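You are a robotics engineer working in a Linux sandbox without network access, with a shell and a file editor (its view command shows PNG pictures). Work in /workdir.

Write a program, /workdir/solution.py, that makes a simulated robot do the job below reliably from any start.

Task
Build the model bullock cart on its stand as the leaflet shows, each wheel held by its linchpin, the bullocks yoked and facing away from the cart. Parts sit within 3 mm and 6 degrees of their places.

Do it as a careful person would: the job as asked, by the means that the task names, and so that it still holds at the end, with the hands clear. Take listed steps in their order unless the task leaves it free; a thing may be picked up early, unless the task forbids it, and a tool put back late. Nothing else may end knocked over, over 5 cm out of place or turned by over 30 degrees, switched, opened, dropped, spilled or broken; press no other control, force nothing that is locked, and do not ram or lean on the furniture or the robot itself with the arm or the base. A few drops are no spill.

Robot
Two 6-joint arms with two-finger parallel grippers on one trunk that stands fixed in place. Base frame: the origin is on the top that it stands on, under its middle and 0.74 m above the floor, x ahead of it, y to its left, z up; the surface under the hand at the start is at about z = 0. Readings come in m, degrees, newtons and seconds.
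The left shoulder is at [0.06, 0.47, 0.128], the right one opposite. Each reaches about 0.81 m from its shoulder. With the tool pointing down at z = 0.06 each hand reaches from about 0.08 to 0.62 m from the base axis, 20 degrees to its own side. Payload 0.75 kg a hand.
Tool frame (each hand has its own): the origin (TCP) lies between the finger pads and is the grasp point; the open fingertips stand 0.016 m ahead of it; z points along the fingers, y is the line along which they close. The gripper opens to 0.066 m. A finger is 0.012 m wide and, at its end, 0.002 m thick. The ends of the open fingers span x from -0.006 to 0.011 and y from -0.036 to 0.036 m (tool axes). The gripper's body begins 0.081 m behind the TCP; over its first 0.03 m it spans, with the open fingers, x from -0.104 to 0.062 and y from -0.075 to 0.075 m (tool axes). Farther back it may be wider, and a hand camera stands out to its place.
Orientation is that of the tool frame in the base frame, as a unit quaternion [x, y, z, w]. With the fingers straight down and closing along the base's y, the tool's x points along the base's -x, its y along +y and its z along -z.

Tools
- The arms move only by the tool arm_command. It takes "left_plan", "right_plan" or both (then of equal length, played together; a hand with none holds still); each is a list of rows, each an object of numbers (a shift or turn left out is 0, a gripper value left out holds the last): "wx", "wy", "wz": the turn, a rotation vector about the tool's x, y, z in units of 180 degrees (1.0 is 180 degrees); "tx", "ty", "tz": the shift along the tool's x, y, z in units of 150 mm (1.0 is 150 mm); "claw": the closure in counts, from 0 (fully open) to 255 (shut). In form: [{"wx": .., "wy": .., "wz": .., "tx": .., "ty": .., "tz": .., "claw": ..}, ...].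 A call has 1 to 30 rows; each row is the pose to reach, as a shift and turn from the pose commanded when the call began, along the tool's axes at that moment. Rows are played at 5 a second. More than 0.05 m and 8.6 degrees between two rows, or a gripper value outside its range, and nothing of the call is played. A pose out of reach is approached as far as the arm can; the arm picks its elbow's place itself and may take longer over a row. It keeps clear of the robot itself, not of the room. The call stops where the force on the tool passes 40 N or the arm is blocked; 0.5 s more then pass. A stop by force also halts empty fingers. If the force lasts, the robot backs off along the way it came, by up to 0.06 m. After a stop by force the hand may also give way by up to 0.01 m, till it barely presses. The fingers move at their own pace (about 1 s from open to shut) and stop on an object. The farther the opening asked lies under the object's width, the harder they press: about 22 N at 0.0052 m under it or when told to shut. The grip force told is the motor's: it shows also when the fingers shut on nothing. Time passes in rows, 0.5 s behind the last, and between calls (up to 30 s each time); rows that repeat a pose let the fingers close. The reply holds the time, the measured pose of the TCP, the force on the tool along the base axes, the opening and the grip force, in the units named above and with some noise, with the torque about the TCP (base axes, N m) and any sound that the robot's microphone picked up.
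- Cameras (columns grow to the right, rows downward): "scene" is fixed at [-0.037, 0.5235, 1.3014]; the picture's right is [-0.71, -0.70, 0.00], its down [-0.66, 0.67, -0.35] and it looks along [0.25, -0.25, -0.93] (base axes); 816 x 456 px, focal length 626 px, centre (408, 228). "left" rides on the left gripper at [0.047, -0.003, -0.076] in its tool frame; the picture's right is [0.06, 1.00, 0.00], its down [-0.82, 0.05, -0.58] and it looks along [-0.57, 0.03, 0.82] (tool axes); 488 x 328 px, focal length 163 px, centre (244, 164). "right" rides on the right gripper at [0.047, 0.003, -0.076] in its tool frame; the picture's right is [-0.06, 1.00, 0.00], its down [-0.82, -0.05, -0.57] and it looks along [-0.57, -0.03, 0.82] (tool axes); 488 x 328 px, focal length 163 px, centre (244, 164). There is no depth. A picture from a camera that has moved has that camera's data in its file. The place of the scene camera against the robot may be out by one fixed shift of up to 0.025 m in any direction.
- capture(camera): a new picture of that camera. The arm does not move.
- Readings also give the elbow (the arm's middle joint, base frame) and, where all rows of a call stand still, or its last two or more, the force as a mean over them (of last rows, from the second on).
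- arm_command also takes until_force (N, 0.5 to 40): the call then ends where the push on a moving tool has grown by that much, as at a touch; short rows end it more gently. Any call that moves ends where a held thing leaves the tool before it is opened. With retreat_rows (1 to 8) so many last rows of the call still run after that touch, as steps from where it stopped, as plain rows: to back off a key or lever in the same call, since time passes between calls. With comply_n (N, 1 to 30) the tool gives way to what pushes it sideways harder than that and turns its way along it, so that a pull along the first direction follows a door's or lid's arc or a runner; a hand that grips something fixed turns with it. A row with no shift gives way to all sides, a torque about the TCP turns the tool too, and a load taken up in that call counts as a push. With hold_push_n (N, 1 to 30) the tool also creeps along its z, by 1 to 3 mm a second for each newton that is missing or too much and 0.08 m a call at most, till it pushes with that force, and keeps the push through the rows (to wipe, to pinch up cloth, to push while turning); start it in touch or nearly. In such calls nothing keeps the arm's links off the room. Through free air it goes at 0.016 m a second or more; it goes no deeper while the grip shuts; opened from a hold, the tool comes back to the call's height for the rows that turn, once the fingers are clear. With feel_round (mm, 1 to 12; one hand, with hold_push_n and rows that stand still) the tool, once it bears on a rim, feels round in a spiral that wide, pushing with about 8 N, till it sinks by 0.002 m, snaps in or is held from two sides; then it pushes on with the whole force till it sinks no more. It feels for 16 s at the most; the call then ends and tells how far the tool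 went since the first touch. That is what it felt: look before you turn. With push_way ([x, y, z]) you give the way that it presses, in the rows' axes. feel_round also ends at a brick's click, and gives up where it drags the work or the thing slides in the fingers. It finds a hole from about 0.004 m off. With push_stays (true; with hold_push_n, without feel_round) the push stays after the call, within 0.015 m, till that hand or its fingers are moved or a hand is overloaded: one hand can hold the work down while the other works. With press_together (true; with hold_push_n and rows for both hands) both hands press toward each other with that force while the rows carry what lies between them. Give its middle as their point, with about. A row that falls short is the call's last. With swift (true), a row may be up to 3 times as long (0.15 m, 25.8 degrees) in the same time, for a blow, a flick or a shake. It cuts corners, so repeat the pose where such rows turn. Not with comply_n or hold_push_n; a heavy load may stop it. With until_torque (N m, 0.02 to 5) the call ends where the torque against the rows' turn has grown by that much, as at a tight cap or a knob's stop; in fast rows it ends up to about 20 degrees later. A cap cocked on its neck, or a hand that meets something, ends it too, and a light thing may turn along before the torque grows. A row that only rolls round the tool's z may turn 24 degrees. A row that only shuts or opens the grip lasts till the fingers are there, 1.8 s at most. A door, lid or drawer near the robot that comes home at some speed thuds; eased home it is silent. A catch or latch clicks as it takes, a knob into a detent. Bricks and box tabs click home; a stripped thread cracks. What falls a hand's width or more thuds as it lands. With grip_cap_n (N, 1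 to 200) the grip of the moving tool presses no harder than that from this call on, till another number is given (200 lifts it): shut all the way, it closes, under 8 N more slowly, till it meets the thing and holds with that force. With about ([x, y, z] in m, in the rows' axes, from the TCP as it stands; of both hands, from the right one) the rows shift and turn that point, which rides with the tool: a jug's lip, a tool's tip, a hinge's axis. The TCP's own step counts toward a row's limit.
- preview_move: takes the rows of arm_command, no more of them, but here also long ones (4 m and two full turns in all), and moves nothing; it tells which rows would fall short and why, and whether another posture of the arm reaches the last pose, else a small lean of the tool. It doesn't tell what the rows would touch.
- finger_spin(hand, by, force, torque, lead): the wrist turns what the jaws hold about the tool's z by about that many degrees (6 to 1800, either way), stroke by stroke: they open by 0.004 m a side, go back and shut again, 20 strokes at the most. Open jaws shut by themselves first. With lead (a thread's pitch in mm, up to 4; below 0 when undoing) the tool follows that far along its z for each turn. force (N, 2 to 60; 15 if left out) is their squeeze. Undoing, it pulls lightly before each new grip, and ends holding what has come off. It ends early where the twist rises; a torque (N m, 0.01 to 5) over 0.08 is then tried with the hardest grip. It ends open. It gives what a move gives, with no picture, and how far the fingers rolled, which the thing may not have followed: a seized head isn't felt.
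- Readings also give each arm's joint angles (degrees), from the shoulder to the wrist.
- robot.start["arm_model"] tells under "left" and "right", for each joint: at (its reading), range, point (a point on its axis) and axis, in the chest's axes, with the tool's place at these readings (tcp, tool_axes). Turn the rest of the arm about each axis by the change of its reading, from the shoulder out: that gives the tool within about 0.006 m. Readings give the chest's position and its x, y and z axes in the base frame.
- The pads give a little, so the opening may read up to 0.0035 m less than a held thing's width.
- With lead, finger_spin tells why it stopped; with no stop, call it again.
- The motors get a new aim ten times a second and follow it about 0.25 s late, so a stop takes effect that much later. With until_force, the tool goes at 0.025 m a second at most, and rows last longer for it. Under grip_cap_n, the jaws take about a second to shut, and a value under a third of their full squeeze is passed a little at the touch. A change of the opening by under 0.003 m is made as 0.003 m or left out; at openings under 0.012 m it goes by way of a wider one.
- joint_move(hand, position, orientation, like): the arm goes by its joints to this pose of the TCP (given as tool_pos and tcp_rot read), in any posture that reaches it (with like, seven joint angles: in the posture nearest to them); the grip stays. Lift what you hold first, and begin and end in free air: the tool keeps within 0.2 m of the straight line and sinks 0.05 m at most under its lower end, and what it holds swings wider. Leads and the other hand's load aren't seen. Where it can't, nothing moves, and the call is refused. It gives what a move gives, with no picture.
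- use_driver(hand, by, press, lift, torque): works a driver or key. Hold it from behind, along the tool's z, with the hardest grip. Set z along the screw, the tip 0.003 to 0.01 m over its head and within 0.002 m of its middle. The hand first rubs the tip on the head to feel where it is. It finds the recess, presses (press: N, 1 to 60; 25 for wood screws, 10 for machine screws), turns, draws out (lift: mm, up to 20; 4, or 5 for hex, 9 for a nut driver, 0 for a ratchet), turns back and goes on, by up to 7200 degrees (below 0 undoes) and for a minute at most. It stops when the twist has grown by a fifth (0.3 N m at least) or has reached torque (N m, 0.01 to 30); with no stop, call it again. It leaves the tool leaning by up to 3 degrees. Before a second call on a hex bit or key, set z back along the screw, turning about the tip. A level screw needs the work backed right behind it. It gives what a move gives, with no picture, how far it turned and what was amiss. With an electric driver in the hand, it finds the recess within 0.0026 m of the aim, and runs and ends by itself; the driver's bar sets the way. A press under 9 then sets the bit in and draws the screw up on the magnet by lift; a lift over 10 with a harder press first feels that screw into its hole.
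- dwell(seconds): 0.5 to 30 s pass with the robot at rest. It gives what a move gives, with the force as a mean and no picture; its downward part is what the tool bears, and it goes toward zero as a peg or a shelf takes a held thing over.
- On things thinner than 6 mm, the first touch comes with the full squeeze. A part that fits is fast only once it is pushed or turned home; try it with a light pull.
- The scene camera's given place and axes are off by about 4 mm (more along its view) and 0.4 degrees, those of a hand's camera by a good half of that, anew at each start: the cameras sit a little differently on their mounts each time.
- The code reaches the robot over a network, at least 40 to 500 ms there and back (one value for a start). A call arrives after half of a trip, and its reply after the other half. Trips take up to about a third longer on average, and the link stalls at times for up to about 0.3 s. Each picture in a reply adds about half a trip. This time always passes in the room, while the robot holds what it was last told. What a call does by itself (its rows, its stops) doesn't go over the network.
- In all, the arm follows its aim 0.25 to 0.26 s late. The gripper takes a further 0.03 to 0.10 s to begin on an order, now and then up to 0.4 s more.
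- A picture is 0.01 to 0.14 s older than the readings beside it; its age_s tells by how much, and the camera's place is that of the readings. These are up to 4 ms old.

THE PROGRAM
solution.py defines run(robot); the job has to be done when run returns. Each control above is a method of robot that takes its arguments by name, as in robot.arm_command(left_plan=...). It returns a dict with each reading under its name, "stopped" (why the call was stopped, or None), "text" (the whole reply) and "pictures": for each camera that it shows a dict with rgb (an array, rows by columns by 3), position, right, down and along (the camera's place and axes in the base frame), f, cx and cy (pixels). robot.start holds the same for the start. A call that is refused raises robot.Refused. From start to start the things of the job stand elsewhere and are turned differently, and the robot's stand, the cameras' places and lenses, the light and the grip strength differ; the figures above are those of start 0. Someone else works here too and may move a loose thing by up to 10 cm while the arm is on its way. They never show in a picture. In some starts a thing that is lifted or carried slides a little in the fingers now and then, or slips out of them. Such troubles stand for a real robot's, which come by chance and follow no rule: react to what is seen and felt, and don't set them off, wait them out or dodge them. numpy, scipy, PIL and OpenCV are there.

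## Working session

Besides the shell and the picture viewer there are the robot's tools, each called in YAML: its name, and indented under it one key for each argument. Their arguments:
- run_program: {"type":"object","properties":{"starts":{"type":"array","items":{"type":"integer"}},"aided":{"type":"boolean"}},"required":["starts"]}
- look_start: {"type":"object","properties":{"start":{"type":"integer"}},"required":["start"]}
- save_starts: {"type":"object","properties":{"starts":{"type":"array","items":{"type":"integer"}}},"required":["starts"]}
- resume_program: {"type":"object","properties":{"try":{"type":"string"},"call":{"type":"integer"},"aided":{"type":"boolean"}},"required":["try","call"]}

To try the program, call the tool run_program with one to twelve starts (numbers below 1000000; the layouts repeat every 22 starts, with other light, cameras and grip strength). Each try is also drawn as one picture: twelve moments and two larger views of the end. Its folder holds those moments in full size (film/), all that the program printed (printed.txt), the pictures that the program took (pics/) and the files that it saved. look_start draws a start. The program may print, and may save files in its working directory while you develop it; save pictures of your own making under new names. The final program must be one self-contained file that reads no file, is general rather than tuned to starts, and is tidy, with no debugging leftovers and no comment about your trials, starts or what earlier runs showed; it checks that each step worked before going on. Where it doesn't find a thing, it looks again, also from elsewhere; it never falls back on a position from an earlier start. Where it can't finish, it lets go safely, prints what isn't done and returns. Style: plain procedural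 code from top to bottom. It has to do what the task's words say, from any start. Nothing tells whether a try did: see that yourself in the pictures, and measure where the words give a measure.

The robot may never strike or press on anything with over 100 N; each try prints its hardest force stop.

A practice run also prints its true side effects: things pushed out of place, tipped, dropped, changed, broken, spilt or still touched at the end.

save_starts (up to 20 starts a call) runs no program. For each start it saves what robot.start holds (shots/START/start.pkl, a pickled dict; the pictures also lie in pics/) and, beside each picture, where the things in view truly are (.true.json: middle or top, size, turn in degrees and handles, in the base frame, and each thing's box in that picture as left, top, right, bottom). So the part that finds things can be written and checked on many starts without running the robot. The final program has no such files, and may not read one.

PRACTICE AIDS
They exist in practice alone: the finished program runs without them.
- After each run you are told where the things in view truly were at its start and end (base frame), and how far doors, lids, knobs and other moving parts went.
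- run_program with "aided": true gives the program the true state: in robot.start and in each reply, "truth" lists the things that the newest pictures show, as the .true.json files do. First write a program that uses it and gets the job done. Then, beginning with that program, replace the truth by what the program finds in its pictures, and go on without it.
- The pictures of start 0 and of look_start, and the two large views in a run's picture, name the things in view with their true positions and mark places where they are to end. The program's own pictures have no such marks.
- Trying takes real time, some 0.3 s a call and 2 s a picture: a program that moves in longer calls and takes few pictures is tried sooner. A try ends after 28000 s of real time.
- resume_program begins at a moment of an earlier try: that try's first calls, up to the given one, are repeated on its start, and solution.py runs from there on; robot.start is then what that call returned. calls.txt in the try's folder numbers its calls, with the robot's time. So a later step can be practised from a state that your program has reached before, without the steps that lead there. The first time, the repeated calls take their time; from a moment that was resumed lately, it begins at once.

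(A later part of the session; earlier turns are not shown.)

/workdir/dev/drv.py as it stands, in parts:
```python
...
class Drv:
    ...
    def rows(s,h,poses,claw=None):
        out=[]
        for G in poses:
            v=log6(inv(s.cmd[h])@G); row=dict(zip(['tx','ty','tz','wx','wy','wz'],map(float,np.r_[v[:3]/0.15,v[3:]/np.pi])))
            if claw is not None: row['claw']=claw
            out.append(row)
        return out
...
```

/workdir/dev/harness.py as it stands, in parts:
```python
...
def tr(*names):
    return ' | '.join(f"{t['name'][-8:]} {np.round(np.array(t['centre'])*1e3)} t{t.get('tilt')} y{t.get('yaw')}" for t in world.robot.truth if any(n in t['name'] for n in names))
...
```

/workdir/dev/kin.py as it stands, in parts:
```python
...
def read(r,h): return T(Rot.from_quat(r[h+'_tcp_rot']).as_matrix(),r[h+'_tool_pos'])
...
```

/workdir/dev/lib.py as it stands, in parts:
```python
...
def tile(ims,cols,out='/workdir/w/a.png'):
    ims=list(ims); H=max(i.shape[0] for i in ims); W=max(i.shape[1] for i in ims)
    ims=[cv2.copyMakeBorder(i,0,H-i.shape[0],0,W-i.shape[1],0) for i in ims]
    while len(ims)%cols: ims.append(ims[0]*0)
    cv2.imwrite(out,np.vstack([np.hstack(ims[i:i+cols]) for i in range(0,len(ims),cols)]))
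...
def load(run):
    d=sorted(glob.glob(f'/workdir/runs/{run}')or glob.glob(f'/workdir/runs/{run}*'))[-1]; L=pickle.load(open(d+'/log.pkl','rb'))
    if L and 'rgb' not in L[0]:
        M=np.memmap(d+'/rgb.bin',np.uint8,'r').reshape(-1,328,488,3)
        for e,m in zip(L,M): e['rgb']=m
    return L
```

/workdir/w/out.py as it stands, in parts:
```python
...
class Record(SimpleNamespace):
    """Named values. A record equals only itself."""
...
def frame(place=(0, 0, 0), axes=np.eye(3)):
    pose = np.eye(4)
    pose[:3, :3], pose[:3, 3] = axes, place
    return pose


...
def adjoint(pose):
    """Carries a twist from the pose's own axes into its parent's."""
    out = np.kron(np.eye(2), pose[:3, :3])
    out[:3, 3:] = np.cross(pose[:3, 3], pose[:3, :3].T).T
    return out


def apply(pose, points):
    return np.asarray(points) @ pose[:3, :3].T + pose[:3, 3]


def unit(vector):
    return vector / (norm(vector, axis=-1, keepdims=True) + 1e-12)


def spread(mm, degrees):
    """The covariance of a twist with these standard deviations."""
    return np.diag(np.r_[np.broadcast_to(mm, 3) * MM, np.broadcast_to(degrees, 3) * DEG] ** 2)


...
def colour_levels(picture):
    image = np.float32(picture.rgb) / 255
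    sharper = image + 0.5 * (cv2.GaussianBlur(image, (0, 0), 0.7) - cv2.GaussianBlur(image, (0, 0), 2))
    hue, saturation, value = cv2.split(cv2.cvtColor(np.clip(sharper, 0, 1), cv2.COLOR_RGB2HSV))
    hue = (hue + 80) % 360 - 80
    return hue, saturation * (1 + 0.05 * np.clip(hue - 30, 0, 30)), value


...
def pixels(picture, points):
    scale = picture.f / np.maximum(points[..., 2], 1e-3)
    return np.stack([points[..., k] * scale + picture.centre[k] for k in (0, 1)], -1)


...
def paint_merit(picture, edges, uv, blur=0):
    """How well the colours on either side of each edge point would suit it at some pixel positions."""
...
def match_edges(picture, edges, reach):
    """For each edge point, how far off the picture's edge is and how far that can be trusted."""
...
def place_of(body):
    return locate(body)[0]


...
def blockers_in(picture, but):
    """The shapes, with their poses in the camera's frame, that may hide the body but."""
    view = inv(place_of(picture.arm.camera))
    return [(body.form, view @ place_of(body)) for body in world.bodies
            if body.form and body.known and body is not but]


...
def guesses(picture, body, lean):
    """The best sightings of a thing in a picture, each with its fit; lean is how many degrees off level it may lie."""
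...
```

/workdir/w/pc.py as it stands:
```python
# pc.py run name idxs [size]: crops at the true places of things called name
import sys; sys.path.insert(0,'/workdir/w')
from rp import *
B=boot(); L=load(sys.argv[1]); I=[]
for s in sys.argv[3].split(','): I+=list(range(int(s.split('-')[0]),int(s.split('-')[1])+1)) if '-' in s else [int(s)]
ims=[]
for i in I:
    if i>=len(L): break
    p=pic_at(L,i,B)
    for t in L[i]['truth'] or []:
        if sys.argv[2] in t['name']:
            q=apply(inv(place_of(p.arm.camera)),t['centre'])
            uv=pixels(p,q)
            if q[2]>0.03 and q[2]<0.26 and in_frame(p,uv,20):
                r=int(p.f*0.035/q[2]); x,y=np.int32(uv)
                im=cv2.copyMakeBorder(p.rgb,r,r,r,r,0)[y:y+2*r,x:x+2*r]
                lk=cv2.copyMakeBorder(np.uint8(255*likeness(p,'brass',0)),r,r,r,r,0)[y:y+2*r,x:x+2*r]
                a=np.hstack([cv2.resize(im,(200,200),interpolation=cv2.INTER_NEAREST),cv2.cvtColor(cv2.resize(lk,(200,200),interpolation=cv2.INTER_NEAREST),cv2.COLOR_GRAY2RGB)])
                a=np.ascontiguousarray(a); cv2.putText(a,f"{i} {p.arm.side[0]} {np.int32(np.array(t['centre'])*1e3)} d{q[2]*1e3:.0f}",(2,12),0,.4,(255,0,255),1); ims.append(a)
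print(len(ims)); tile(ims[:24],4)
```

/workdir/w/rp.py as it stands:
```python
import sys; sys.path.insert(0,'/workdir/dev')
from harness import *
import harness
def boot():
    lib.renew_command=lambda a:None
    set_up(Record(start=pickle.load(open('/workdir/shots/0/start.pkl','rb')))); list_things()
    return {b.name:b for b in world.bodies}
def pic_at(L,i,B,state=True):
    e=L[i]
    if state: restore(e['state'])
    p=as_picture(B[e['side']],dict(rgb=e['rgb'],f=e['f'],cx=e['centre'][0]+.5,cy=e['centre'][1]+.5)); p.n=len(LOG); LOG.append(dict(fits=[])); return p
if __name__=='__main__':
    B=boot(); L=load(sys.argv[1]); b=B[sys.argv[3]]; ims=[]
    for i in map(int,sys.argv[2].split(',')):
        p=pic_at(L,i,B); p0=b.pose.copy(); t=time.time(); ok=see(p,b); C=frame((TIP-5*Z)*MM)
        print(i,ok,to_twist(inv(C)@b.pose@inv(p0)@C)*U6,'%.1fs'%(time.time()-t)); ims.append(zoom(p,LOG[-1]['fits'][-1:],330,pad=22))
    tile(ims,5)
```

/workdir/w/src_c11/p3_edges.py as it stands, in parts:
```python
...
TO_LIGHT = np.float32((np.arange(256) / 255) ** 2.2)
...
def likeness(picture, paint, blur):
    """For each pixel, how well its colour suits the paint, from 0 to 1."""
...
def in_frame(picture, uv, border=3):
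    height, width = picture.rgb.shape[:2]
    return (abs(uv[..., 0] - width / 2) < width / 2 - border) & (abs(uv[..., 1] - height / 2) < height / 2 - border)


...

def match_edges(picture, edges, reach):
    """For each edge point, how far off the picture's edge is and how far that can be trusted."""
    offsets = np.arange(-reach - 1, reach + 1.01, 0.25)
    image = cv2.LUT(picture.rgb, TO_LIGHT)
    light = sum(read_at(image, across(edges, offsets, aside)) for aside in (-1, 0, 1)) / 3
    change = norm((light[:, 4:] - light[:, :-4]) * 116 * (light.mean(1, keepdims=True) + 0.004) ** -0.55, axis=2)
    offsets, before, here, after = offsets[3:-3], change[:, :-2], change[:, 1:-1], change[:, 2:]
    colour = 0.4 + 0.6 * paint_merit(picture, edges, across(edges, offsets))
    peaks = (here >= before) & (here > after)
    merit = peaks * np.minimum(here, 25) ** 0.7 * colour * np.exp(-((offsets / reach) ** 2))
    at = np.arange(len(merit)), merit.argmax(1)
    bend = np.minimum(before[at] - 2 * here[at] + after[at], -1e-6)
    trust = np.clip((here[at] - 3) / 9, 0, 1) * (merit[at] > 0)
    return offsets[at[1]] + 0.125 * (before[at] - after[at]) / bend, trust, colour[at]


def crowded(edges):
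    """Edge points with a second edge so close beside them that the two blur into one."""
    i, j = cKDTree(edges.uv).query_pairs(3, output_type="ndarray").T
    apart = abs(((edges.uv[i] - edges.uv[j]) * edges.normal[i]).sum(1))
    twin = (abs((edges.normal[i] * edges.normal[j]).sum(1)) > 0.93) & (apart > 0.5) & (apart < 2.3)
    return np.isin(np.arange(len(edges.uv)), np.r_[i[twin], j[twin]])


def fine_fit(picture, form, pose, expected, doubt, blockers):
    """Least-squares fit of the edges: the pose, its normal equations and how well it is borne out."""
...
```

View /workdir/w/a.png

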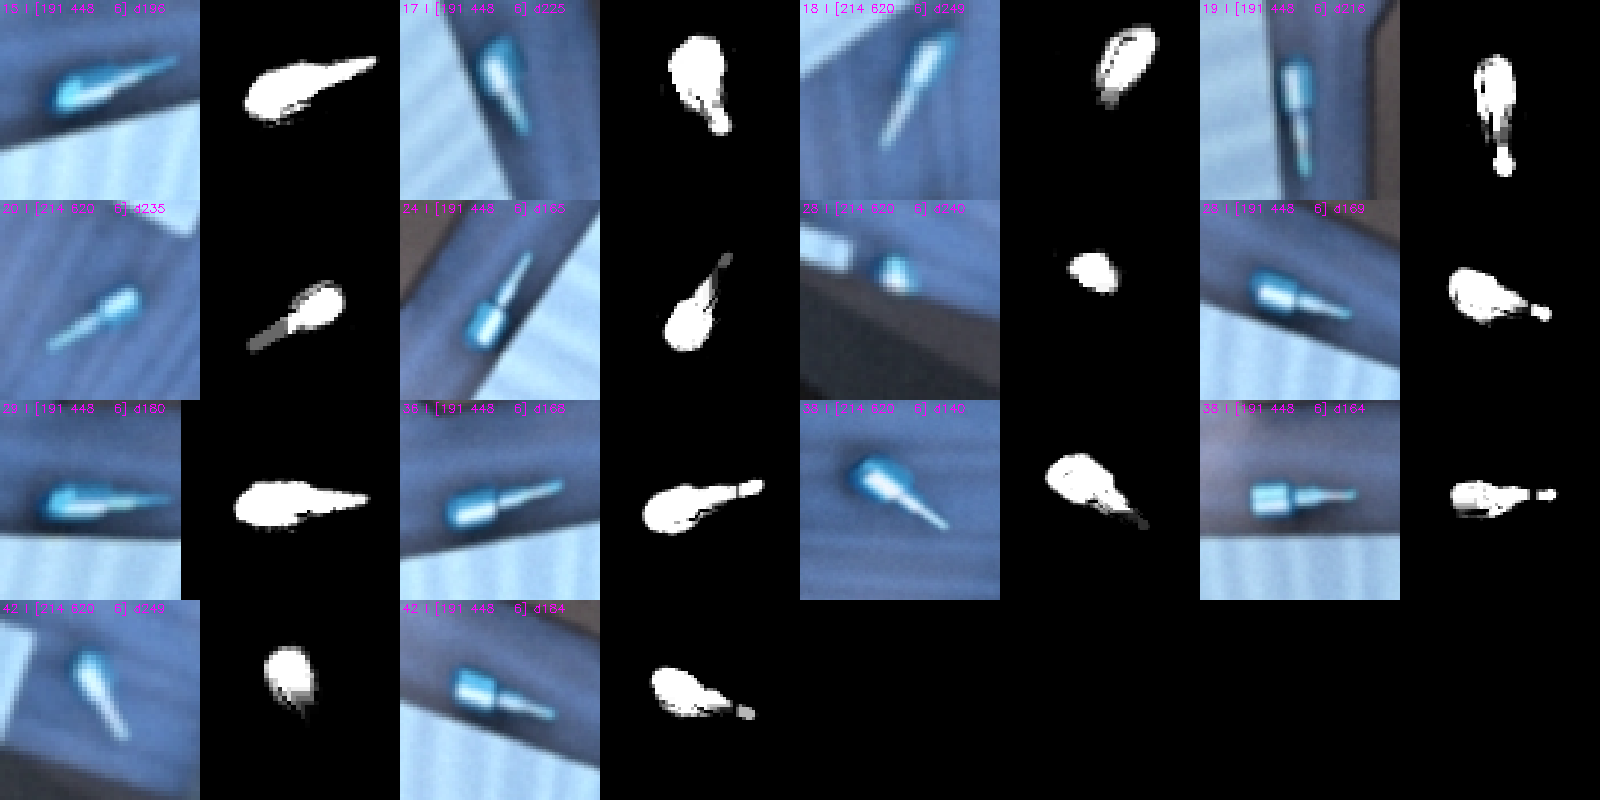

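```bash
cd /workdir && export OMP_NUM_THREADS=1 && cat dev/lib.py | head -60; sed -i 's/ims.append(a)$/ims.append(a[...,::-1].copy())/' w/pc.py; cat > w/c1.py <<'E'
import sys; sys.path.insert(0,'/workdir/w')
from rp import *
B=boot(); L=load('097_start47'); ims=[]
for i in (15,17,19,20,24,28,29,36,38,42):
    p=pic_at(L,i,B); b=B['left linchpin']
    G=guesses(p,b,2)
    for g in G[:1]:
        f=g.fit; print(i,len(f.edges.uv),'w %.0f'%f.edges.weight.sum(),'merit %.2f sup %.2f ev %.2f'%(f.merit,f.support,f.evidence),apply(place_of(p.arm.camera)@f.pose,PIN.middle)/MM)
        col=paint_merit(p,f.edges,f.edges.uv[:,None])[:,0]; err,tr,_=match_edges(p,f.edges,1.5); print('   colour %.2f trust %.2f |err| %.2f'%(col.mean(),tr.mean(),np.median(abs(err))))
        x,y=np.int32(f.edges.uv.mean(0)); r=24; im=cv2.resize(np.ascontiguousarray(p.rgb[y-r:y+r,x-r:x+r,::-1]),None,fx=8,fy=8,interpolation=cv2.INTER_NEAREST)
        for uv,gd in zip(f.edges.uv,f.edges.good): cv2.circle(im,tuple(np.int32((uv-(x-r,y-r)+.5)*8)),2,(0,255,0) if gd else (0,0,255),-1)
        ims.append(im)
        h,s,v=colour_levels(p); print('   table',h[y+12,x+12],s[y+12,x+12],v[y+12,x+12])
tile(ims,4)
E
python3 w/c1.py
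```

```text
import glob,pickle,sys,time
for _f in sorted(glob.glob('/workdir/src/p*.py')): exec(compile(open(_f).read(),_f,'exec'))
np.set_printoptions(precision=2,suppress=True,linewidth=200)
U6=np.array([1e3,1e3,1e3,57.3,57.3,57.3])
def mkpic(p):
    R=Rotation.from_matrix(np.array([p['right'],p['down'],p['along']],float).T).as_matrix()
    return Record(rgb=np.ascontiguousarray(p['rgb']),f=p['f'],centre=np.array([p['cx']-.5,p['cy']-.5]),paints={},given=frame(p['position'],R))
def draw(pic,EE,s=2,crop=None,text='',r=None):
    im=cv2.resize(pic.rgb[...,::-1].astype(np.uint8),None,fx=s,fy=s,interpolation=cv2.INTER_CUBIC)
    for E in EE:
        for i,p in enumerate(E.uv):
            ok=E.good[i] if hasattr(E,'good') else None
            cv2.circle(im,tuple(int(round(x)) for x in((p+.5)*s-.5)*16),int(16*(r or 0.5+s/8)),(255,255,0) if ok is None else (0,255,0) if ok else (255,0,255),-1,cv2.LINE_AA,4)
    if crop is not None:
        c=[int(max(0,v)*s) for v in crop]; im=im[c[1]:c[3],c[0]:c[2]].copy()
    if im.size==0: im=np.zeros((20,20,3),np.uint8)
    cv2.putText(im,text,(3,14),0,.5,(0,0,0),3); cv2.putText(im,text,(3,14),0,.5,(255,255,255),1)
    return im
def tile(ims,cols,out='/workdir/w/a.png'):
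    ims=list(ims); H=max(i.shape[0] for i in ims); W=max(i.shape[1] for i in ims)
    ims=[cv2.copyMakeBorder(i,0,H-i.shape[0],0,W-i.shape[1],0) for i in ims]
    while len(ims)%cols: ims.append(ims[0]*0)
    cv2.imwrite(out,np.vstack([np.hstack(ims[i:i+cols]) for i in range(0,len(ims),cols)]))
def zoom(pic,EE,size=380,text='',pad=8,centre=None):
    uv=np.vstack([E.uv for E in (centre or EE)]); c=(uv.min(0)+uv.max(0))/2; h=np.ptp(uv,axis=0).max()/2+pad; s=size/2/h
    M=np.array([[s,0,size/2-s*c[0]],[0,s,size/2-s*c[1]]]); im=cv2.warpAffine(pic.rgb[...,::-1].astype(np.uint8),M,(size,size),flags=cv2.INTER_CUBIC)
    for E in EE:
        for i,p in enumerate(E.uv):
            ok=E.good[i] if hasattr(E,'good') else None
            cv2.circle(im,tuple(int(round(x)) for x in(M@[*p,1])*16),16,(255,255,0) if ok is None else (0,255,0) if ok else (255,0,255),-1,cv2.LINE_AA,4)
    cv2.putText(im,text,(3,14),0,.5,(0,0,0),3); cv2.putText(im,text,(3,14),0,.5,(255,255,255),1)
    return im

def load(run):
    d=sorted(glob.glob(f'/workdir/runs/{run}')or glob.glob(f'/workdir/runs/{run}*'))[-1]; L=pickle.load(open(d+'/log.pkl','rb'))
    if L and 'rgb' not in L[0]:
        M=np.memmap(d+'/rgb.bin',np.uint8,'r').reshape(-1,328,488,3)
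        for e,m in zip(L,M): e['rgb']=m
    return L
15 28 w 25 merit 0.62 sup 0.84 ev 0.37 [375.67  38.58  17.58]
   colour 0.58 trust 0.87 |err| 0.26
   table 25.230682 0.3541725 0.434735
17 57 w 51 merit 0.46 sup 0.59 ev -0.23 [194.78 438.13  13.8 ]
   colour 0.55 trust 0.78 |err| 0.44
   table 21.138924 0.48917186 0.6444793
19 84 w 74 merit 0.57 sup 0.60 ev 0.85 [437.58 468.73  11.37]
   colour 0.72 trust 0.94 |err| 0.70
   table 265.21857 0.23212993 0.28832936
24 73 w 67 merit 0.44 sup 0.62 ev -0.24 [191.71 445.89  14.2 ]
   colour 0.52 trust 0.86 |err| 0.43
   table 32.106735 0.35010016 0.9877112
28 68 w 62 merit 0.46 sup 0.53 ev -0.14 [190.89 445.98  12.38]
   colour 0.64 trust 0.86 |err| 0.57
   table 20.292175 0.43294004 0.38461477
29 75 w 70 merit 0.43 sup 0.51 ev -0.32 [193.01 440.35  14.47]
   colour 0.65 trust 0.75 |err| 0.75
   table 31.979103 0.33395317 0.6753445
36 79 w 72 merit 0.55 sup 0.63 ev 0.68 [190.39 444.96  12.65]
   colour 0.71 trust 0.79 |err| 0.45
   table 34.599396 0.4057462 0.5827718
38 97 w 87 merit 0.44 sup 0.51 ev -0.17 [212.53 613.94  12.86]
   colour 0.67 trust 0.68 |err| 0.91
   table 29.065025 0.50700617 0.56903946
42 68 w 62 merit 0.49 sup 0.71 ev 0.11 [190.45 447.24  12.56]
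   colour 0.56 trust 0.91 |err| 0.48
   table 21.656242 0.36583313 0.39808854
```

View /workdir/w/a.png

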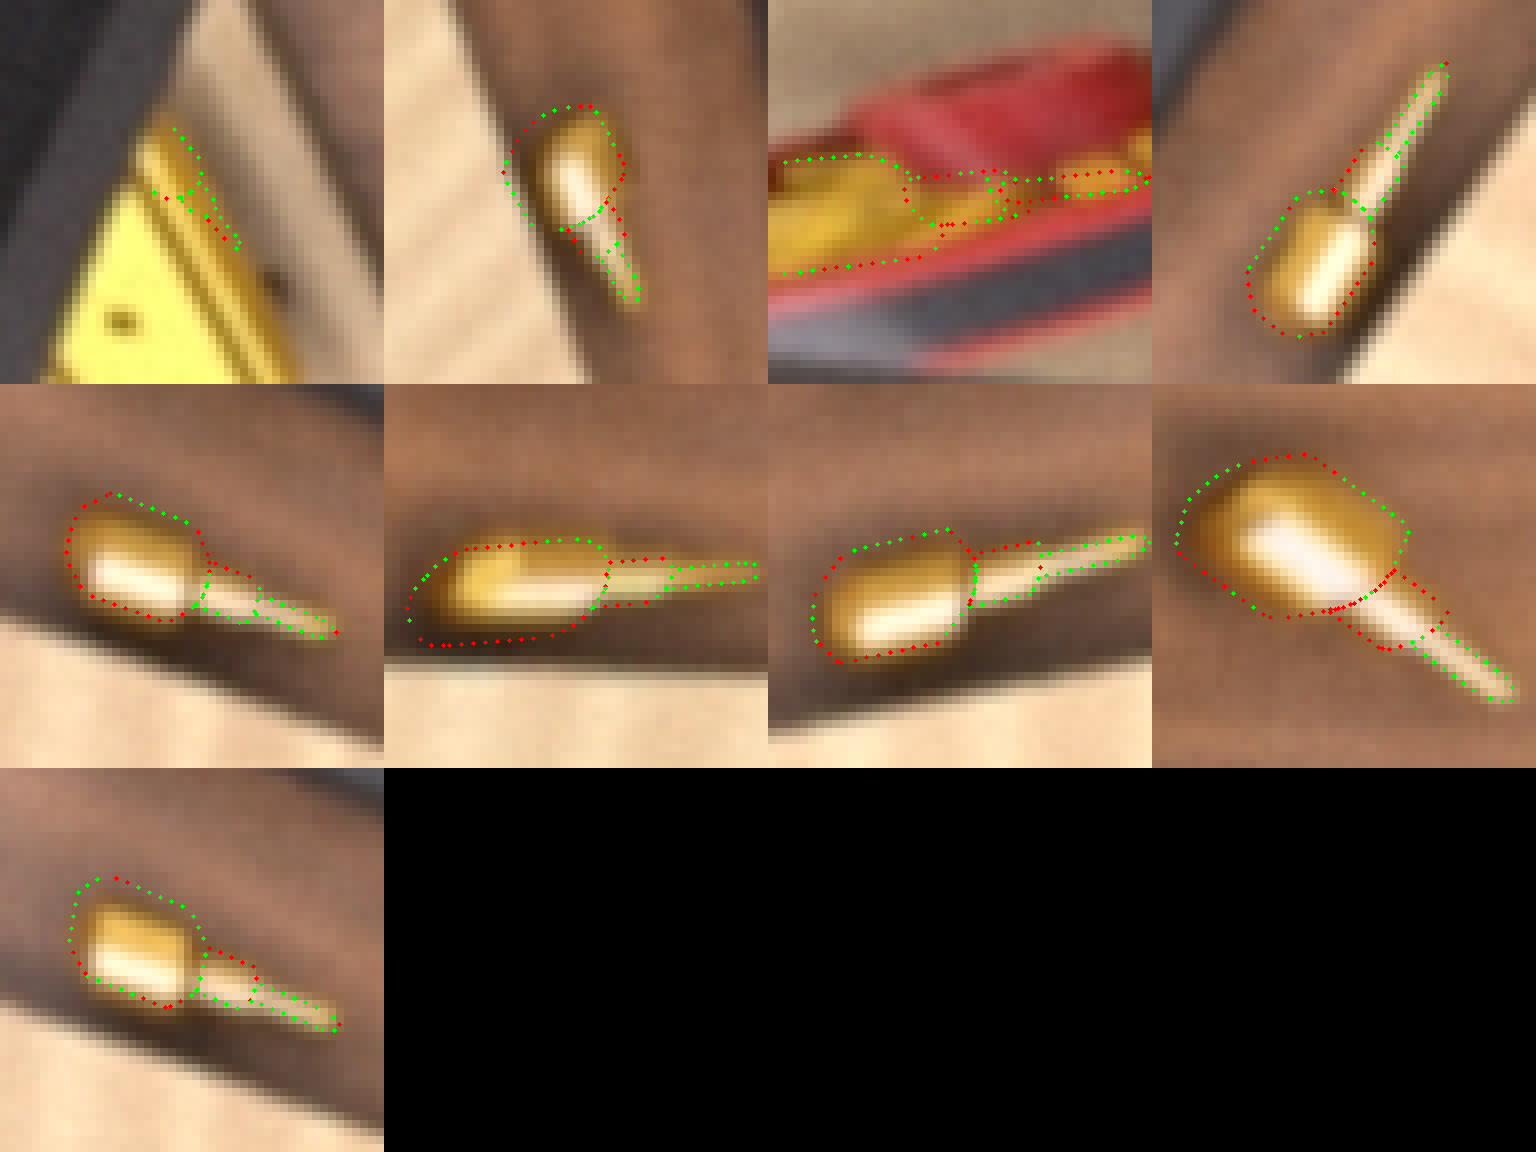

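```bash
cd /workdir && export OMP_NUM_THREADS=1 && cat > w/c2.py <<'E'
import sys; sys.path.insert(0,'/workdir/w')
from rp import *
B=boot(); ims=[]
def matt(p):
    light=cv2.LUT(p.rgb,TO_LIGHT); spec=cv2.morphologyEx(light[...,2],cv2.MORPH_TOPHAT,np.ones((11,11)))
    return np.maximum(light-spec[...,None]*np.float32([1.15,1.1,1]),0)
for run,I in (('097_start47',(24,38,42,29)),('097_start49',None),('097_start44',None),('097_start50',None)):
  L=load(run)
  if not I:
    I=[i for i,e in enumerate(L) if any('linchpin' in f.name and len(f.uv)>40 for f in e['fits'])]; I=I[2:len(I)//2:len(I)//8][:4]
  for i in I:
    p=pic_at(L,i,B)
    F=[f for f in L[i]['fits'] if 'linchpin' in f.name]
    if F: uv=F[0].uv.mean(0)
    else:
        Q=[apply(inv(place_of(p.arm.camera)),t['centre']) for t in L[i]['truth'] if 'linchpin' in t['name']]; uv=pixels(p,min(Q,key=norm))
    x,y=np.int32(uv); r=25
    crop=lambda im:cv2.resize(np.ascontiguousarray(cv2.copyMakeBorder(im,r,r,r,r,0)[y:y+2*r,x:x+2*r,::-1]),None,fx=4,fy=4,interpolation=cv2.INTER_NEAREST)
    ims.append(np.hstack([crop(p.rgb),crop(np.uint8(255*matt(p)**(1/2.2)))]))
tile(ims,4)
E
python3 w/c2.py
```

```text
(no output)
```

View /workdir/w/a.png

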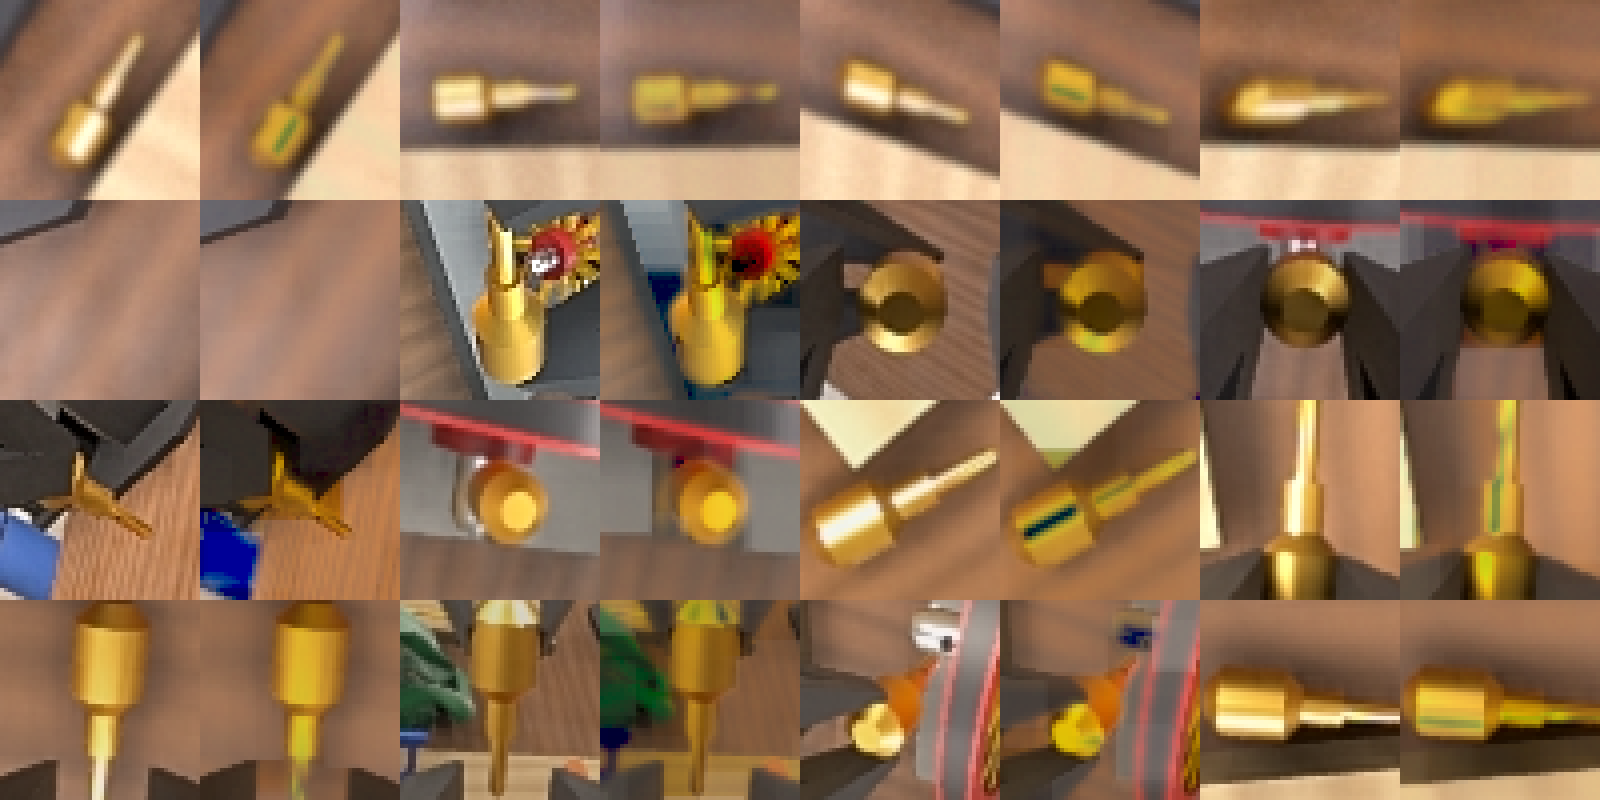

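```bash
cd /workdir && export OMP_NUM_THREADS=1 && nproc && cat > w/c3.py <<'E'
# compare pin fits with and without glint, on logged pictures
import sys; sys.path.insert(0,'/workdir/w')
from rp import *
import inspect as I_
B=boot()
src=open('/workdir/src/p3_edges.py').read(); s=src[src.index('def match_edges'):src.index('def crowded')]
exec(s.replace("cv2.LUT(picture.rgb, TO_LIGHT)","LIGHT(picture)"),vars(lib))
@lru_cache(30)
def variant(p,k):
    light=cv2.LUT(p.rgb,TO_LIGHT)
    if k==0: return light
    spec=cv2.morphologyEx(light[...,2],cv2.MORPH_TOPHAT,np.ones((11,11)))*likeness(p,'brass',0)*(1.1,0.8,1.1)[k-1]
    return np.maximum(light-spec[...,None],light*np.float32([0.5,0.3,0.05] if k<3 else [0.65,0.4,0.05]))
for run in sys.argv[1:]:
    L=load(run); rows={'far':[],'near':[],'held':[],'seat':[]}
    for i,e in enumerate(L):
        cases=[]
        if i<24 or run.endswith('47') and i<60:
            p=pic_at(L,i,B)
            for t in e['truth'] or []:
                if 'linchpin' in t['name'] and t['centre'][2]<.012:
                    q=apply(inv(place_of(p.arm.camera)),t['centre'])
                    if .03<q[2]<.26 and in_frame(p,pixels(p,q),20) and B['stand'].known: 
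                        G=[g for g in guesses(p,B['left linchpin'],2) if norm(pixels(p,apply(g.fit.pose,PIN.middle))-pixels(p,q))<14]
                        if G: cases.append(('far',B['left linchpin'],G[0].fit.pose))
        for f in e['fits']:
            if 'linchpin' in f.name and len(f.uv)>40 and f.ok:
                d=e['state']['bodies'][f.name]; cases.append(({None:'near','stand':'seat'}.get(d['parent'],'held'),B[f.name],f.pose))
        for kind,b,pose in cases:
            if len(rows[kind])>=25: continue
            p=pic_at(L,i,B); r=[]
            doubt=adjoint(frame(PIN.middle))@spread(.7,1.5)@adjoint(frame(PIN.middle)).T
            bl=[x for x in blockers_in(p,b) if x[0] is not PIN]
            for k in range(4):
                lib.LIGHT=lambda p:variant(p,k); f=fine_fit(p,PIN,pose,pose,doubt,bl)
                if f:
                    d=apply(f.pose,PIN.middle)-apply(pose,PIN.middle); ray=unit(apply(pose,PIN.middle))
                    r.append((f.merit,f.support,(f.merit-.35)*f.edges.weight.sum()**.5-1,d@ray/MM,norm(d-ray*(d@ray))/MM))
            if len(r)==4: rows[kind].append(r)
    for k,r in rows.items():
        if r: print(run[-7:],k,len(r),' | '.join('m%.2f s%.2f e%.1f d%.1f a%.2f'%tuple(x) for x in np.mean(r,0)),flush=True)
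E
(python3 w/c3.py 097_start47 097_start44 097_start45 > w/o1.txt &  python3 w/c3.py 097_start49 097_start50 097_start46 > w/o2.txt & python3 w/c3.py 097_start48 097_start51 097_start87 > w/o3.txt; wait); cat w/o1.txt w/o2.txt w/o3.txt
```

```text
1Traceback (most recent call last):
  File "/workdir/w/c3.py", line 24, in <module>
    G=[g for g in guesses(p,B['left linchpin'],2) if norm(pixels(p,apply(g.fit.pose,PIN.middle))-pixels(p,q))<14]
                  ~~~~~~~^^^^^^^^^^^^^^^^^^^^^^^^
  File "/workdir/src/p6x_search.py", line 105, in guesses
    fit = fit_body(picture, body) if share_in_view(picture, body) > 0.55 else None
          ~~~~~~~~^^^^^^^^^^^^^^^
  File "/workdir/src/p4_filter.py", line 140, in fit_body
    return best_fit(picture, body.form, expected, slope @ world.doubt @ slope.T + extra, blockers_in(picture, body))
  File "/workdir/src/p4_filter.py", line 126, in best_fit
    fits = [fit for fit in (fine_fit(picture, form, start, expected, doubt, blockers) for start in starts) if fit]
                           ^^^^^^^^^^^^^^^^^^^^^^^^^^^^^^^^^^^^^^^^^^^^^^^^^^^^^^^^^^^^^^^^^^^^^^^^^^^^^^^
  File "/workdir/src/p4_filter.py", line 126, in <genexpr>
    fits = [fit for fit in (fine_fit(picture, form, start, expected, doubt, blockers) for start in starts) if fit]
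                            ~~~~~~~~^^^^^^^^^^^^^^^^^^^^^^^^^^^^^^^^^^^^^^^^^^^^^^^^^
  File "/workdir/src/p3_edges.py", line 249, in fine_fit
    error, trust, colour = match_edges(picture, edges, reach)
                           ~~~~~~~~~~~^^^^^^^^^^^^^^^^^^^^^^^
  File "<string>", line 4, in match_edges
NameError: name 'LIGHT' is not defined
Traceback (most recent call last):
  File "/workdir/w/c3.py", line 24, in <module>
    G=[g for g in guesses(p,B['left linchpin'],2) if norm(pixels(p,apply(g.fit.pose,PIN.middle))-pixels(p,q))<14]
                  ~~~~~~~^^^^^^^^^^^^^^^^^^^^^^^^
  File "/workdir/src/p6x_search.py", line 105, in guesses
    fit = fit_body(picture, body) if share_in_view(picture, body) > 0.55 else None
          ~~~~~~~~^^^^^^^^^^^^^^^
  File "/workdir/src/p4_filter.py", line 140, in fit_body
    return best_fit(picture, body.form, expected, slope @ world.doubt @ slope.T + extra, blockers_in(picture, body))
  File "/workdir/src/p4_filter.py", line 126, in best_fit
    fits = [fit for fit in (fine_fit(picture, form, start, expected, doubt, blockers) for start in starts) if fit]
                           ^^^^^^^^^^^^^^^^^^^^^^^^^^^^^^^^^^^^^^^^^^^^^^^^^^^^^^^^^^^^^^^^^^^^^^^^^^^^^^^
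  File "/workdir/src/p4_filter.py", line 126, in <genexpr>
    fits = [fit for fit in (fine_fit(picture, form, start, expected, doubt, blockers) for start in starts) if fit]
                            ~~~~~~~~^^^^^^^^^^^^^^^^^^^^^^^^^^^^^^^^^^^^^^^^^^^^^^^^^
  File "/workdir/src/p3_edges.py", line 249, in fine_fit
    error, trust, colour = match_edges(picture, edges, reach)
                           ~~~~~~~~~~~^^^^^^^^^^^^^^^^^^^^^^^
  File "<string>", line 4, in match_edges
NameError: name 'LIGHT' is not defined
Traceback (most recent call last):
  File "/workdir/w/c3.py", line 24, in <module>
    G=[g for g in guesses(p,B['left linchpin'],2) if norm(pixels(p,apply(g.fit.pose,PIN.middle))-pixels(p,q))<14]
                  ~~~~~~~^^^^^^^^^^^^^^^^^^^^^^^^
  File "/workdir/src/p6x_search.py", line 105, in guesses
    fit = fit_body(picture, body) if share_in_view(picture, body) > 0.55 else None
          ~~~~~~~~^^^^^^^^^^^^^^^
  File "/workdir/src/p4_filter.py", line 140, in fit_body
    return best_fit(picture, body.form, expected, slope @ world.doubt @ slope.T + extra, blockers_in(picture, body))
  File "/workdir/src/p4_filter.py", line 126, in best_fit
    fits = [fit for fit in (fine_fit(picture, form, start, expected, doubt, blockers) for start in starts) if fit]
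                           ^^^^^^^^^^^^^^^^^^^^^^^^^^^^^^^^^^^^^^^^^^^^^^^^^^^^^^^^^^^^^^^^^^^^^^^^^^^^^^^
  File "/workdir/src/p4_filter.py", line 126, in <genexpr>
    fits = [fit for fit in (fine_fit(picture, form, start, expected, doubt, blockers) for start in starts) if fit]
                            ~~~~~~~~^^^^^^^^^^^^^^^^^^^^^^^^^^^^^^^^^^^^^^^^^^^^^^^^^
  File "/workdir/src/p3_edges.py", line 249, in fine_fit
    error, trust, colour = match_edges(picture, edges, reach)
                           ~~~~~~~~~~~^^^^^^^^^^^^^^^^^^^^^^^
  File "<string>", line 4, in match_edges
NameError: name 'LIGHT' is not defined
```

```bash
cd /workdir && export OMP_NUM_THREADS=1 && sed -i 's/^for run in sys.argv\[1:\]:/lib.LIGHT=lambda p:variant(p,0)\nfor run in sys.argv[1:]:/' w/c3.py && time python3 w/c3.py 097_start47 097_start44 097_start45 097_start49 097_start50 097_start46 097_start48 097_start51 097_start87 2>&1 | tail -40
```

```text
start47 far 11 m0.44 s0.56 e-0.3 d0.0 a0.15 | m0.54 s0.71 e0.5 d0.0 a0.16 | m0.50 s0.67 e0.2 d0.0 a0.18 | m0.54 s0.72 e0.5 d0.0 a0.15
start44 near 6 m0.75 s0.86 e2.4 d0.1 a0.08 | m0.78 s0.91 e2.6 d0.1 a0.13 | m0.77 s0.90 e2.6 d0.1 a0.11 | m0.77 s0.89 e2.5 d0.1 a0.12
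start44 held 16 m0.65 s0.89 e1.5 d0.0 a0.07 | m0.64 s0.88 e1.4 d0.1 a0.10 | m0.65 s0.89 e1.4 d0.0 a0.09 | m0.64 s0.88 e1.4 d0.1 a0.08
start44 seat 10 m0.65 s0.88 e1.2 d0.0 a0.09 | m0.61 s0.82 e0.9 d0.0 a0.14 | m0.63 s0.87 e1.1 d0.0 a0.12 | m0.62 s0.85 e1.0 d0.0 a0.14
start45 near 25 m0.82 s0.91 e3.4 d-0.0 a0.05 | m0.83 s0.91 e3.4 d-0.0 a0.06 | m0.83 s0.92 e3.4 d-0.0 a0.05 | m0.83 s0.91 e3.4 d-0.0 a0.06
start45 held 25 m0.67 s0.88 e1.6 d0.0 a0.09 | m0.66 s0.86 e1.6 d0.0 a0.12 | m0.67 s0.88 e1.6 d0.0 a0.11 | m0.66 s0.87 e1.6 d0.0 a0.11
start45 seat 14 m0.64 s0.90 e1.2 d0.0 a0.06 | m0.62 s0.86 e1.0 d0.0 a0.07 | m0.63 s0.89 e1.1 d0.0 a0.06 | m0.63 s0.87 e1.1 d0.0 a0.08
Traceback (most recent call last):
  File "/workdir/w/c3.py", line 25, in <module>
    G=[g for g in guesses(p,B['left linchpin'],2) if norm(pixels(p,apply(g.fit.pose,PIN.middle))-pixels(p,q))<14]
                  ~~~~~~~^^^^^^^^^^^^^^^^^^^^^^^^
  File "/workdir/src/p6x_search.py", line 105, in guesses
    fit = fit_body(picture, body) if share_in_view(picture, body) > 0.55 else None
          ~~~~~~~~^^^^^^^^^^^^^^^
  File "/workdir/src/p4_filter.py", line 140, in fit_body
    return best_fit(picture, body.form, expected, slope @ world.doubt @ slope.T + extra, blockers_in(picture, body))
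  File "/workdir/src/p4_filter.py", line 126, in best_fit
    fits = [fit for fit in (fine_fit(picture, form, start, expected, doubt, blockers) for start in starts) if fit]
                           ^^^^^^^^^^^^^^^^^^^^^^^^^^^^^^^^^^^^^^^^^^^^^^^^^^^^^^^^^^^^^^^^^^^^^^^^^^^^^^^
  File "/workdir/src/p4_filter.py", line 126, in <genexpr>
    fits = [fit for fit in (fine_fit(picture, form, start, expected, doubt, blockers) for start in starts) if fit]
                            ~~~~~~~~^^^^^^^^^^^^^^^^^^^^^^^^^^^^^^^^^^^^^^^^^^^^^^^^^
  File "/workdir/src/p3_edges.py", line 249, in fine_fit
    error, trust, colour = match_edges(picture, edges, reach)
                           ~~~~~~~~~~~^^^^^^^^^^^^^^^^^^^^^^^
  File "<string>", line 4, in match_edges
  File "/workdir/w/c3.py", line 36, in <lambda>
    lib.LIGHT=lambda p:variant(p,k); f=fine_fit(p,PIN,pose,pose,doubt,bl)
                       ~~~~~~~^^^^^
  File "/workdir/w/c3.py", line 12, in variant
    spec=cv2.morphologyEx(light[...,2],cv2.MORPH_TOPHAT,np.ones((11,11)))*likeness(p,'brass',0)*(1.1,0.8,1.1)[k-1]
                                                                                                              ~^~
TypeError: unsupported operand type(s) for -: 'str' and 'int'
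real	0m11.942s
user	0m11.744s
sys	0m0.252s
```

```bash
cd /workdir && export OMP_NUM_THREADS=1 && python3 - <<'E'
s=open('w/c3.py').read()
s=s.replace("for k,r in rows.items():\n        if r: print(run[-7:],k,","for kk,r in rows.items():\n        if r: print(run[-7:],kk,")
s=s.replace("def variant(p,k):\n","def variant(p,k):\n    k=(0,1,3,3)[k]\n").replace("likeness(p,'brass',0)*","_like(p,'brass',0)*")
s=s.replace("@lru_cache(30)\n","""_like=lib.likeness; MODE=[0]
@lru_cache(30)
def thin(p,blur):
    if blur: return cv2.GaussianBlur(thin(p,0),(0,0),blur)
    q=Record(rgb=np.uint8(255*variant(p,2)**(1/2.2)))
    like=1
    for level,(low,high),soft in zip(colour_levels(q),((23,63),(0.7,9),(0.14,2)),(6,0.18,0.12)): like=like*np.clip(0.5+np.minimum(level-low,high-level)/soft,0,1)
    return like
lib.likeness=lambda p,paint,blur: thin(p,blur) if MODE[0]==3 and paint=='brass' and not MODE.__setitem__(0,3) else _like(p,paint,blur)
@lru_cache(30)
""",1)
s=s.replace("lib.LIGHT=lambda p:variant(p,k); f=","MODE[0]=k; lib.LIGHT=lambda p:variant(p,k); f=").replace("            if len(r)==4:","            MODE[0]=0; lib.LIGHT=lambda p:variant(p,0)\n            if len(r)==4:")
open('w/c3.py','w').write(s)
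E
time python3 w/c3.py 097_start47 097_start44 097_start45 097_start49 097_start50 097_start46 097_start48 097_start51 097_start87 2>&1 | tail -40
```

```text
start47 far 9 m0.45 s0.56 e-0.2 d0.0 a0.10 | m0.53 s0.69 e0.5 d0.0 a0.31 | m0.52 s0.68 e0.4 d0.0 a0.27 | m0.51 s0.68 e0.3 d0.0 a0.32
start44 near 6 m0.75 s0.86 e2.4 d0.1 a0.08 | m0.78 s0.91 e2.6 d0.1 a0.13 | m0.77 s0.89 e2.5 d0.1 a0.12 | m0.80 s0.90 e2.9 d0.1 a0.20
start44 held 16 m0.65 s0.89 e1.5 d0.0 a0.07 | m0.64 s0.88 e1.4 d0.1 a0.10 | m0.64 s0.88 e1.4 d0.1 a0.08 | m0.69 s0.89 e1.7 d0.1 a0.09
start44 seat 10 m0.65 s0.88 e1.2 d0.0 a0.09 | m0.61 s0.82 e0.9 d0.0 a0.14 | m0.62 s0.85 e1.0 d0.0 a0.14 | m0.63 s0.86 e1.1 d0.1 a0.11
start45 near 25 m0.82 s0.91 e3.4 d-0.0 a0.05 | m0.83 s0.91 e3.4 d-0.0 a0.06 | m0.83 s0.91 e3.4 d-0.0 a0.06 | m0.84 s0.92 e3.6 d0.0 a0.06
start45 held 25 m0.67 s0.88 e1.6 d0.0 a0.09 | m0.66 s0.86 e1.6 d0.0 a0.12 | m0.66 s0.87 e1.6 d0.0 a0.11 | m0.69 s0.87 e1.8 d0.0 a0.11
start45 seat 14 m0.64 s0.90 e1.2 d0.0 a0.06 | m0.62 s0.86 e1.0 d0.0 a0.07 | m0.63 s0.87 e1.1 d0.0 a0.08 | m0.64 s0.88 e1.2 d0.0 a0.07
start49 far 1 m0.50 s0.70 e-0.0 d0.0 a0.08 | m0.46 s0.66 e-0.3 d-0.0 a0.24 | m0.48 s0.68 e-0.2 d-0.0 a0.25 | m0.47 s0.64 e-0.2 d-0.0 a0.27
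start49 near 25 m0.66 s0.77 e1.8 d0.1 a0.11 | m0.68 s0.81 e2.1 d0.1 a0.11 | m0.67 s0.80 e2.0 d0.1 a0.11 | m0.71 s0.80 e2.3 d0.1 a0.11
start49 held 22 m0.64 s0.87 e1.2 d-0.0 a0.09 | m0.62 s0.83 e1.1 d0.0 a0.12 | m0.62 s0.84 e1.1 d0.0 a0.12 | m0.66 s0.84 e1.4 d0.0 a0.13
start49 seat 17 m0.61 s0.85 e0.8 d0.0 a0.12 | m0.59 s0.82 e0.7 d0.0 a0.18 | m0.59 s0.82 e0.7 d0.0 a0.19 | m0.62 s0.83 e1.0 d0.0 a0.16
start50 near 12 m0.67 s0.74 e2.1 d0.1 a0.08 | m0.71 s0.84 e2.5 d0.1 a0.08 | m0.71 s0.82 e2.4 d0.1 a0.07 | m0.73 s0.82 e2.7 d0.1 a0.08
start50 held 25 m0.69 s0.89 e1.8 d0.0 a0.13 | m0.69 s0.88 e1.8 d0.0 a0.12 | m0.69 s0.88 e1.8 d0.0 a0.12 | m0.72 s0.87 e2.0 d0.1 a0.12
start50 seat 12 m0.59 s0.86 e0.8 d0.0 a0.08 | m0.57 s0.84 e0.7 d0.0 a0.13 | m0.58 s0.85 e0.7 d0.0 a0.13 | m0.61 s0.85 e1.0 d0.0 a0.11
start46 far 1 m0.66 s0.79 e1.5 d0.1 a0.02 | m0.65 s0.73 e1.4 d0.1 a0.11 | m0.66 s0.74 e1.5 d0.1 a0.08 | m0.68 s0.80 e1.7 d0.1 a0.01
start46 near 8 m0.64 s0.79 e1.7 d0.1 a0.07 | m0.67 s0.86 e2.0 d0.1 a0.12 | m0.67 s0.86 e2.0 d0.1 a0.12 | m0.71 s0.87 e2.4 d0.1 a0.12
start46 held 25 m0.61 s0.82 e1.3 d0.0 a0.07 | m0.62 s0.83 e1.4 d0.0 a0.09 | m0.62 s0.82 e1.4 d0.0 a0.08 | m0.63 s0.83 e1.6 d0.1 a0.10
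start46 seat 11 m0.60 s0.84 e0.9 d0.1 a0.10 | m0.59 s0.83 e0.8 d0.1 a0.23 | m0.59 s0.82 e0.8 d0.1 a0.23 | m0.60 s0.83 e0.9 d0.1 a0.17
start48 far 1 m0.61 s0.70 e1.2 d0.0 a0.11 | m0.62 s0.70 e1.2 d0.1 a0.17 | m0.62 s0.72 e1.2 d0.1 a0.13 | m0.68 s0.71 e1.7 d0.1 a0.11
start48 near 17 m0.70 s0.82 e2.3 d0.1 a0.06 | m0.73 s0.87 e2.6 d0.1 a0.09 | m0.73 s0.86 e2.6 d0.1 a0.10 | m0.76 s0.85 e2.8 d0.1 a0.09
start48 held 25 m0.67 s0.88 e1.7 d0.0 a0.09 | m0.67 s0.87 e1.7 d0.0 a0.12 | m0.67 s0.87 e1.7 d0.0 a0.12 | m0.70 s0.86 e1.9 d0.0 a0.13
start48 seat 16 m0.63 s0.92 e1.1 d0.0 a0.07 | m0.62 s0.89 e1.0 d0.0 a0.10 | m0.62 s0.90 e1.1 d0.0 a0.09 | m0.65 s0.91 e1.3 d0.0 a0.09
start51 near 6 m0.74 s0.80 e2.3 d0.1 a0.08 | m0.76 s0.86 e2.5 d0.1 a0.08 | m0.76 s0.85 e2.5 d0.1 a0.06 | m0.78 s0.85 e2.7 d0.1 a0.07
start51 held 24 m0.62 s0.78 e1.2 d0.0 a0.08 | m0.64 s0.83 e1.4 d0.0 a0.14 | m0.64 s0.84 e1.4 d0.0 a0.12 | m0.67 s0.82 e1.7 d0.0 a0.13
start51 seat 11 m0.60 s0.87 e0.8 d0.1 a0.08 | m0.60 s0.87 e0.8 d0.1 a0.13 | m0.60 s0.87 e0.8 d0.1 a0.12 | m0.61 s0.86 e1.0 d0.1 a0.12
start87 near 25 m0.81 s0.93 e2.9 d0.0 a0.05 | m0.80 s0.91 e2.7 d0.0 a0.06 | m0.80 s0.91 e2.7 d0.0 a0.06 | m0.80 s0.92 e2.8 d0.0 a0.07
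start87 held 18 m0.67 s0.90 e1.7 d0.0 a0.09 | m0.66 s0.87 e1.6 d0.0 a0.12 | m0.66 s0.88 e1.6 d0.0 a0.12 | m0.70 s0.87 e1.9 d0.0 a0.12
start87 seat 13 m0.63 s0.90 e1.0 d0.0 a0.10 | m0.61 s0.87 e0.8 d0.0 a0.16 | m0.61 s0.88 e0.8 d0.0 a0.13 | m0.64 s0.88 e1.0 d0.0 a0.15
real	0m30.444s
user	0m30.170s
sys	0m0.569s
```

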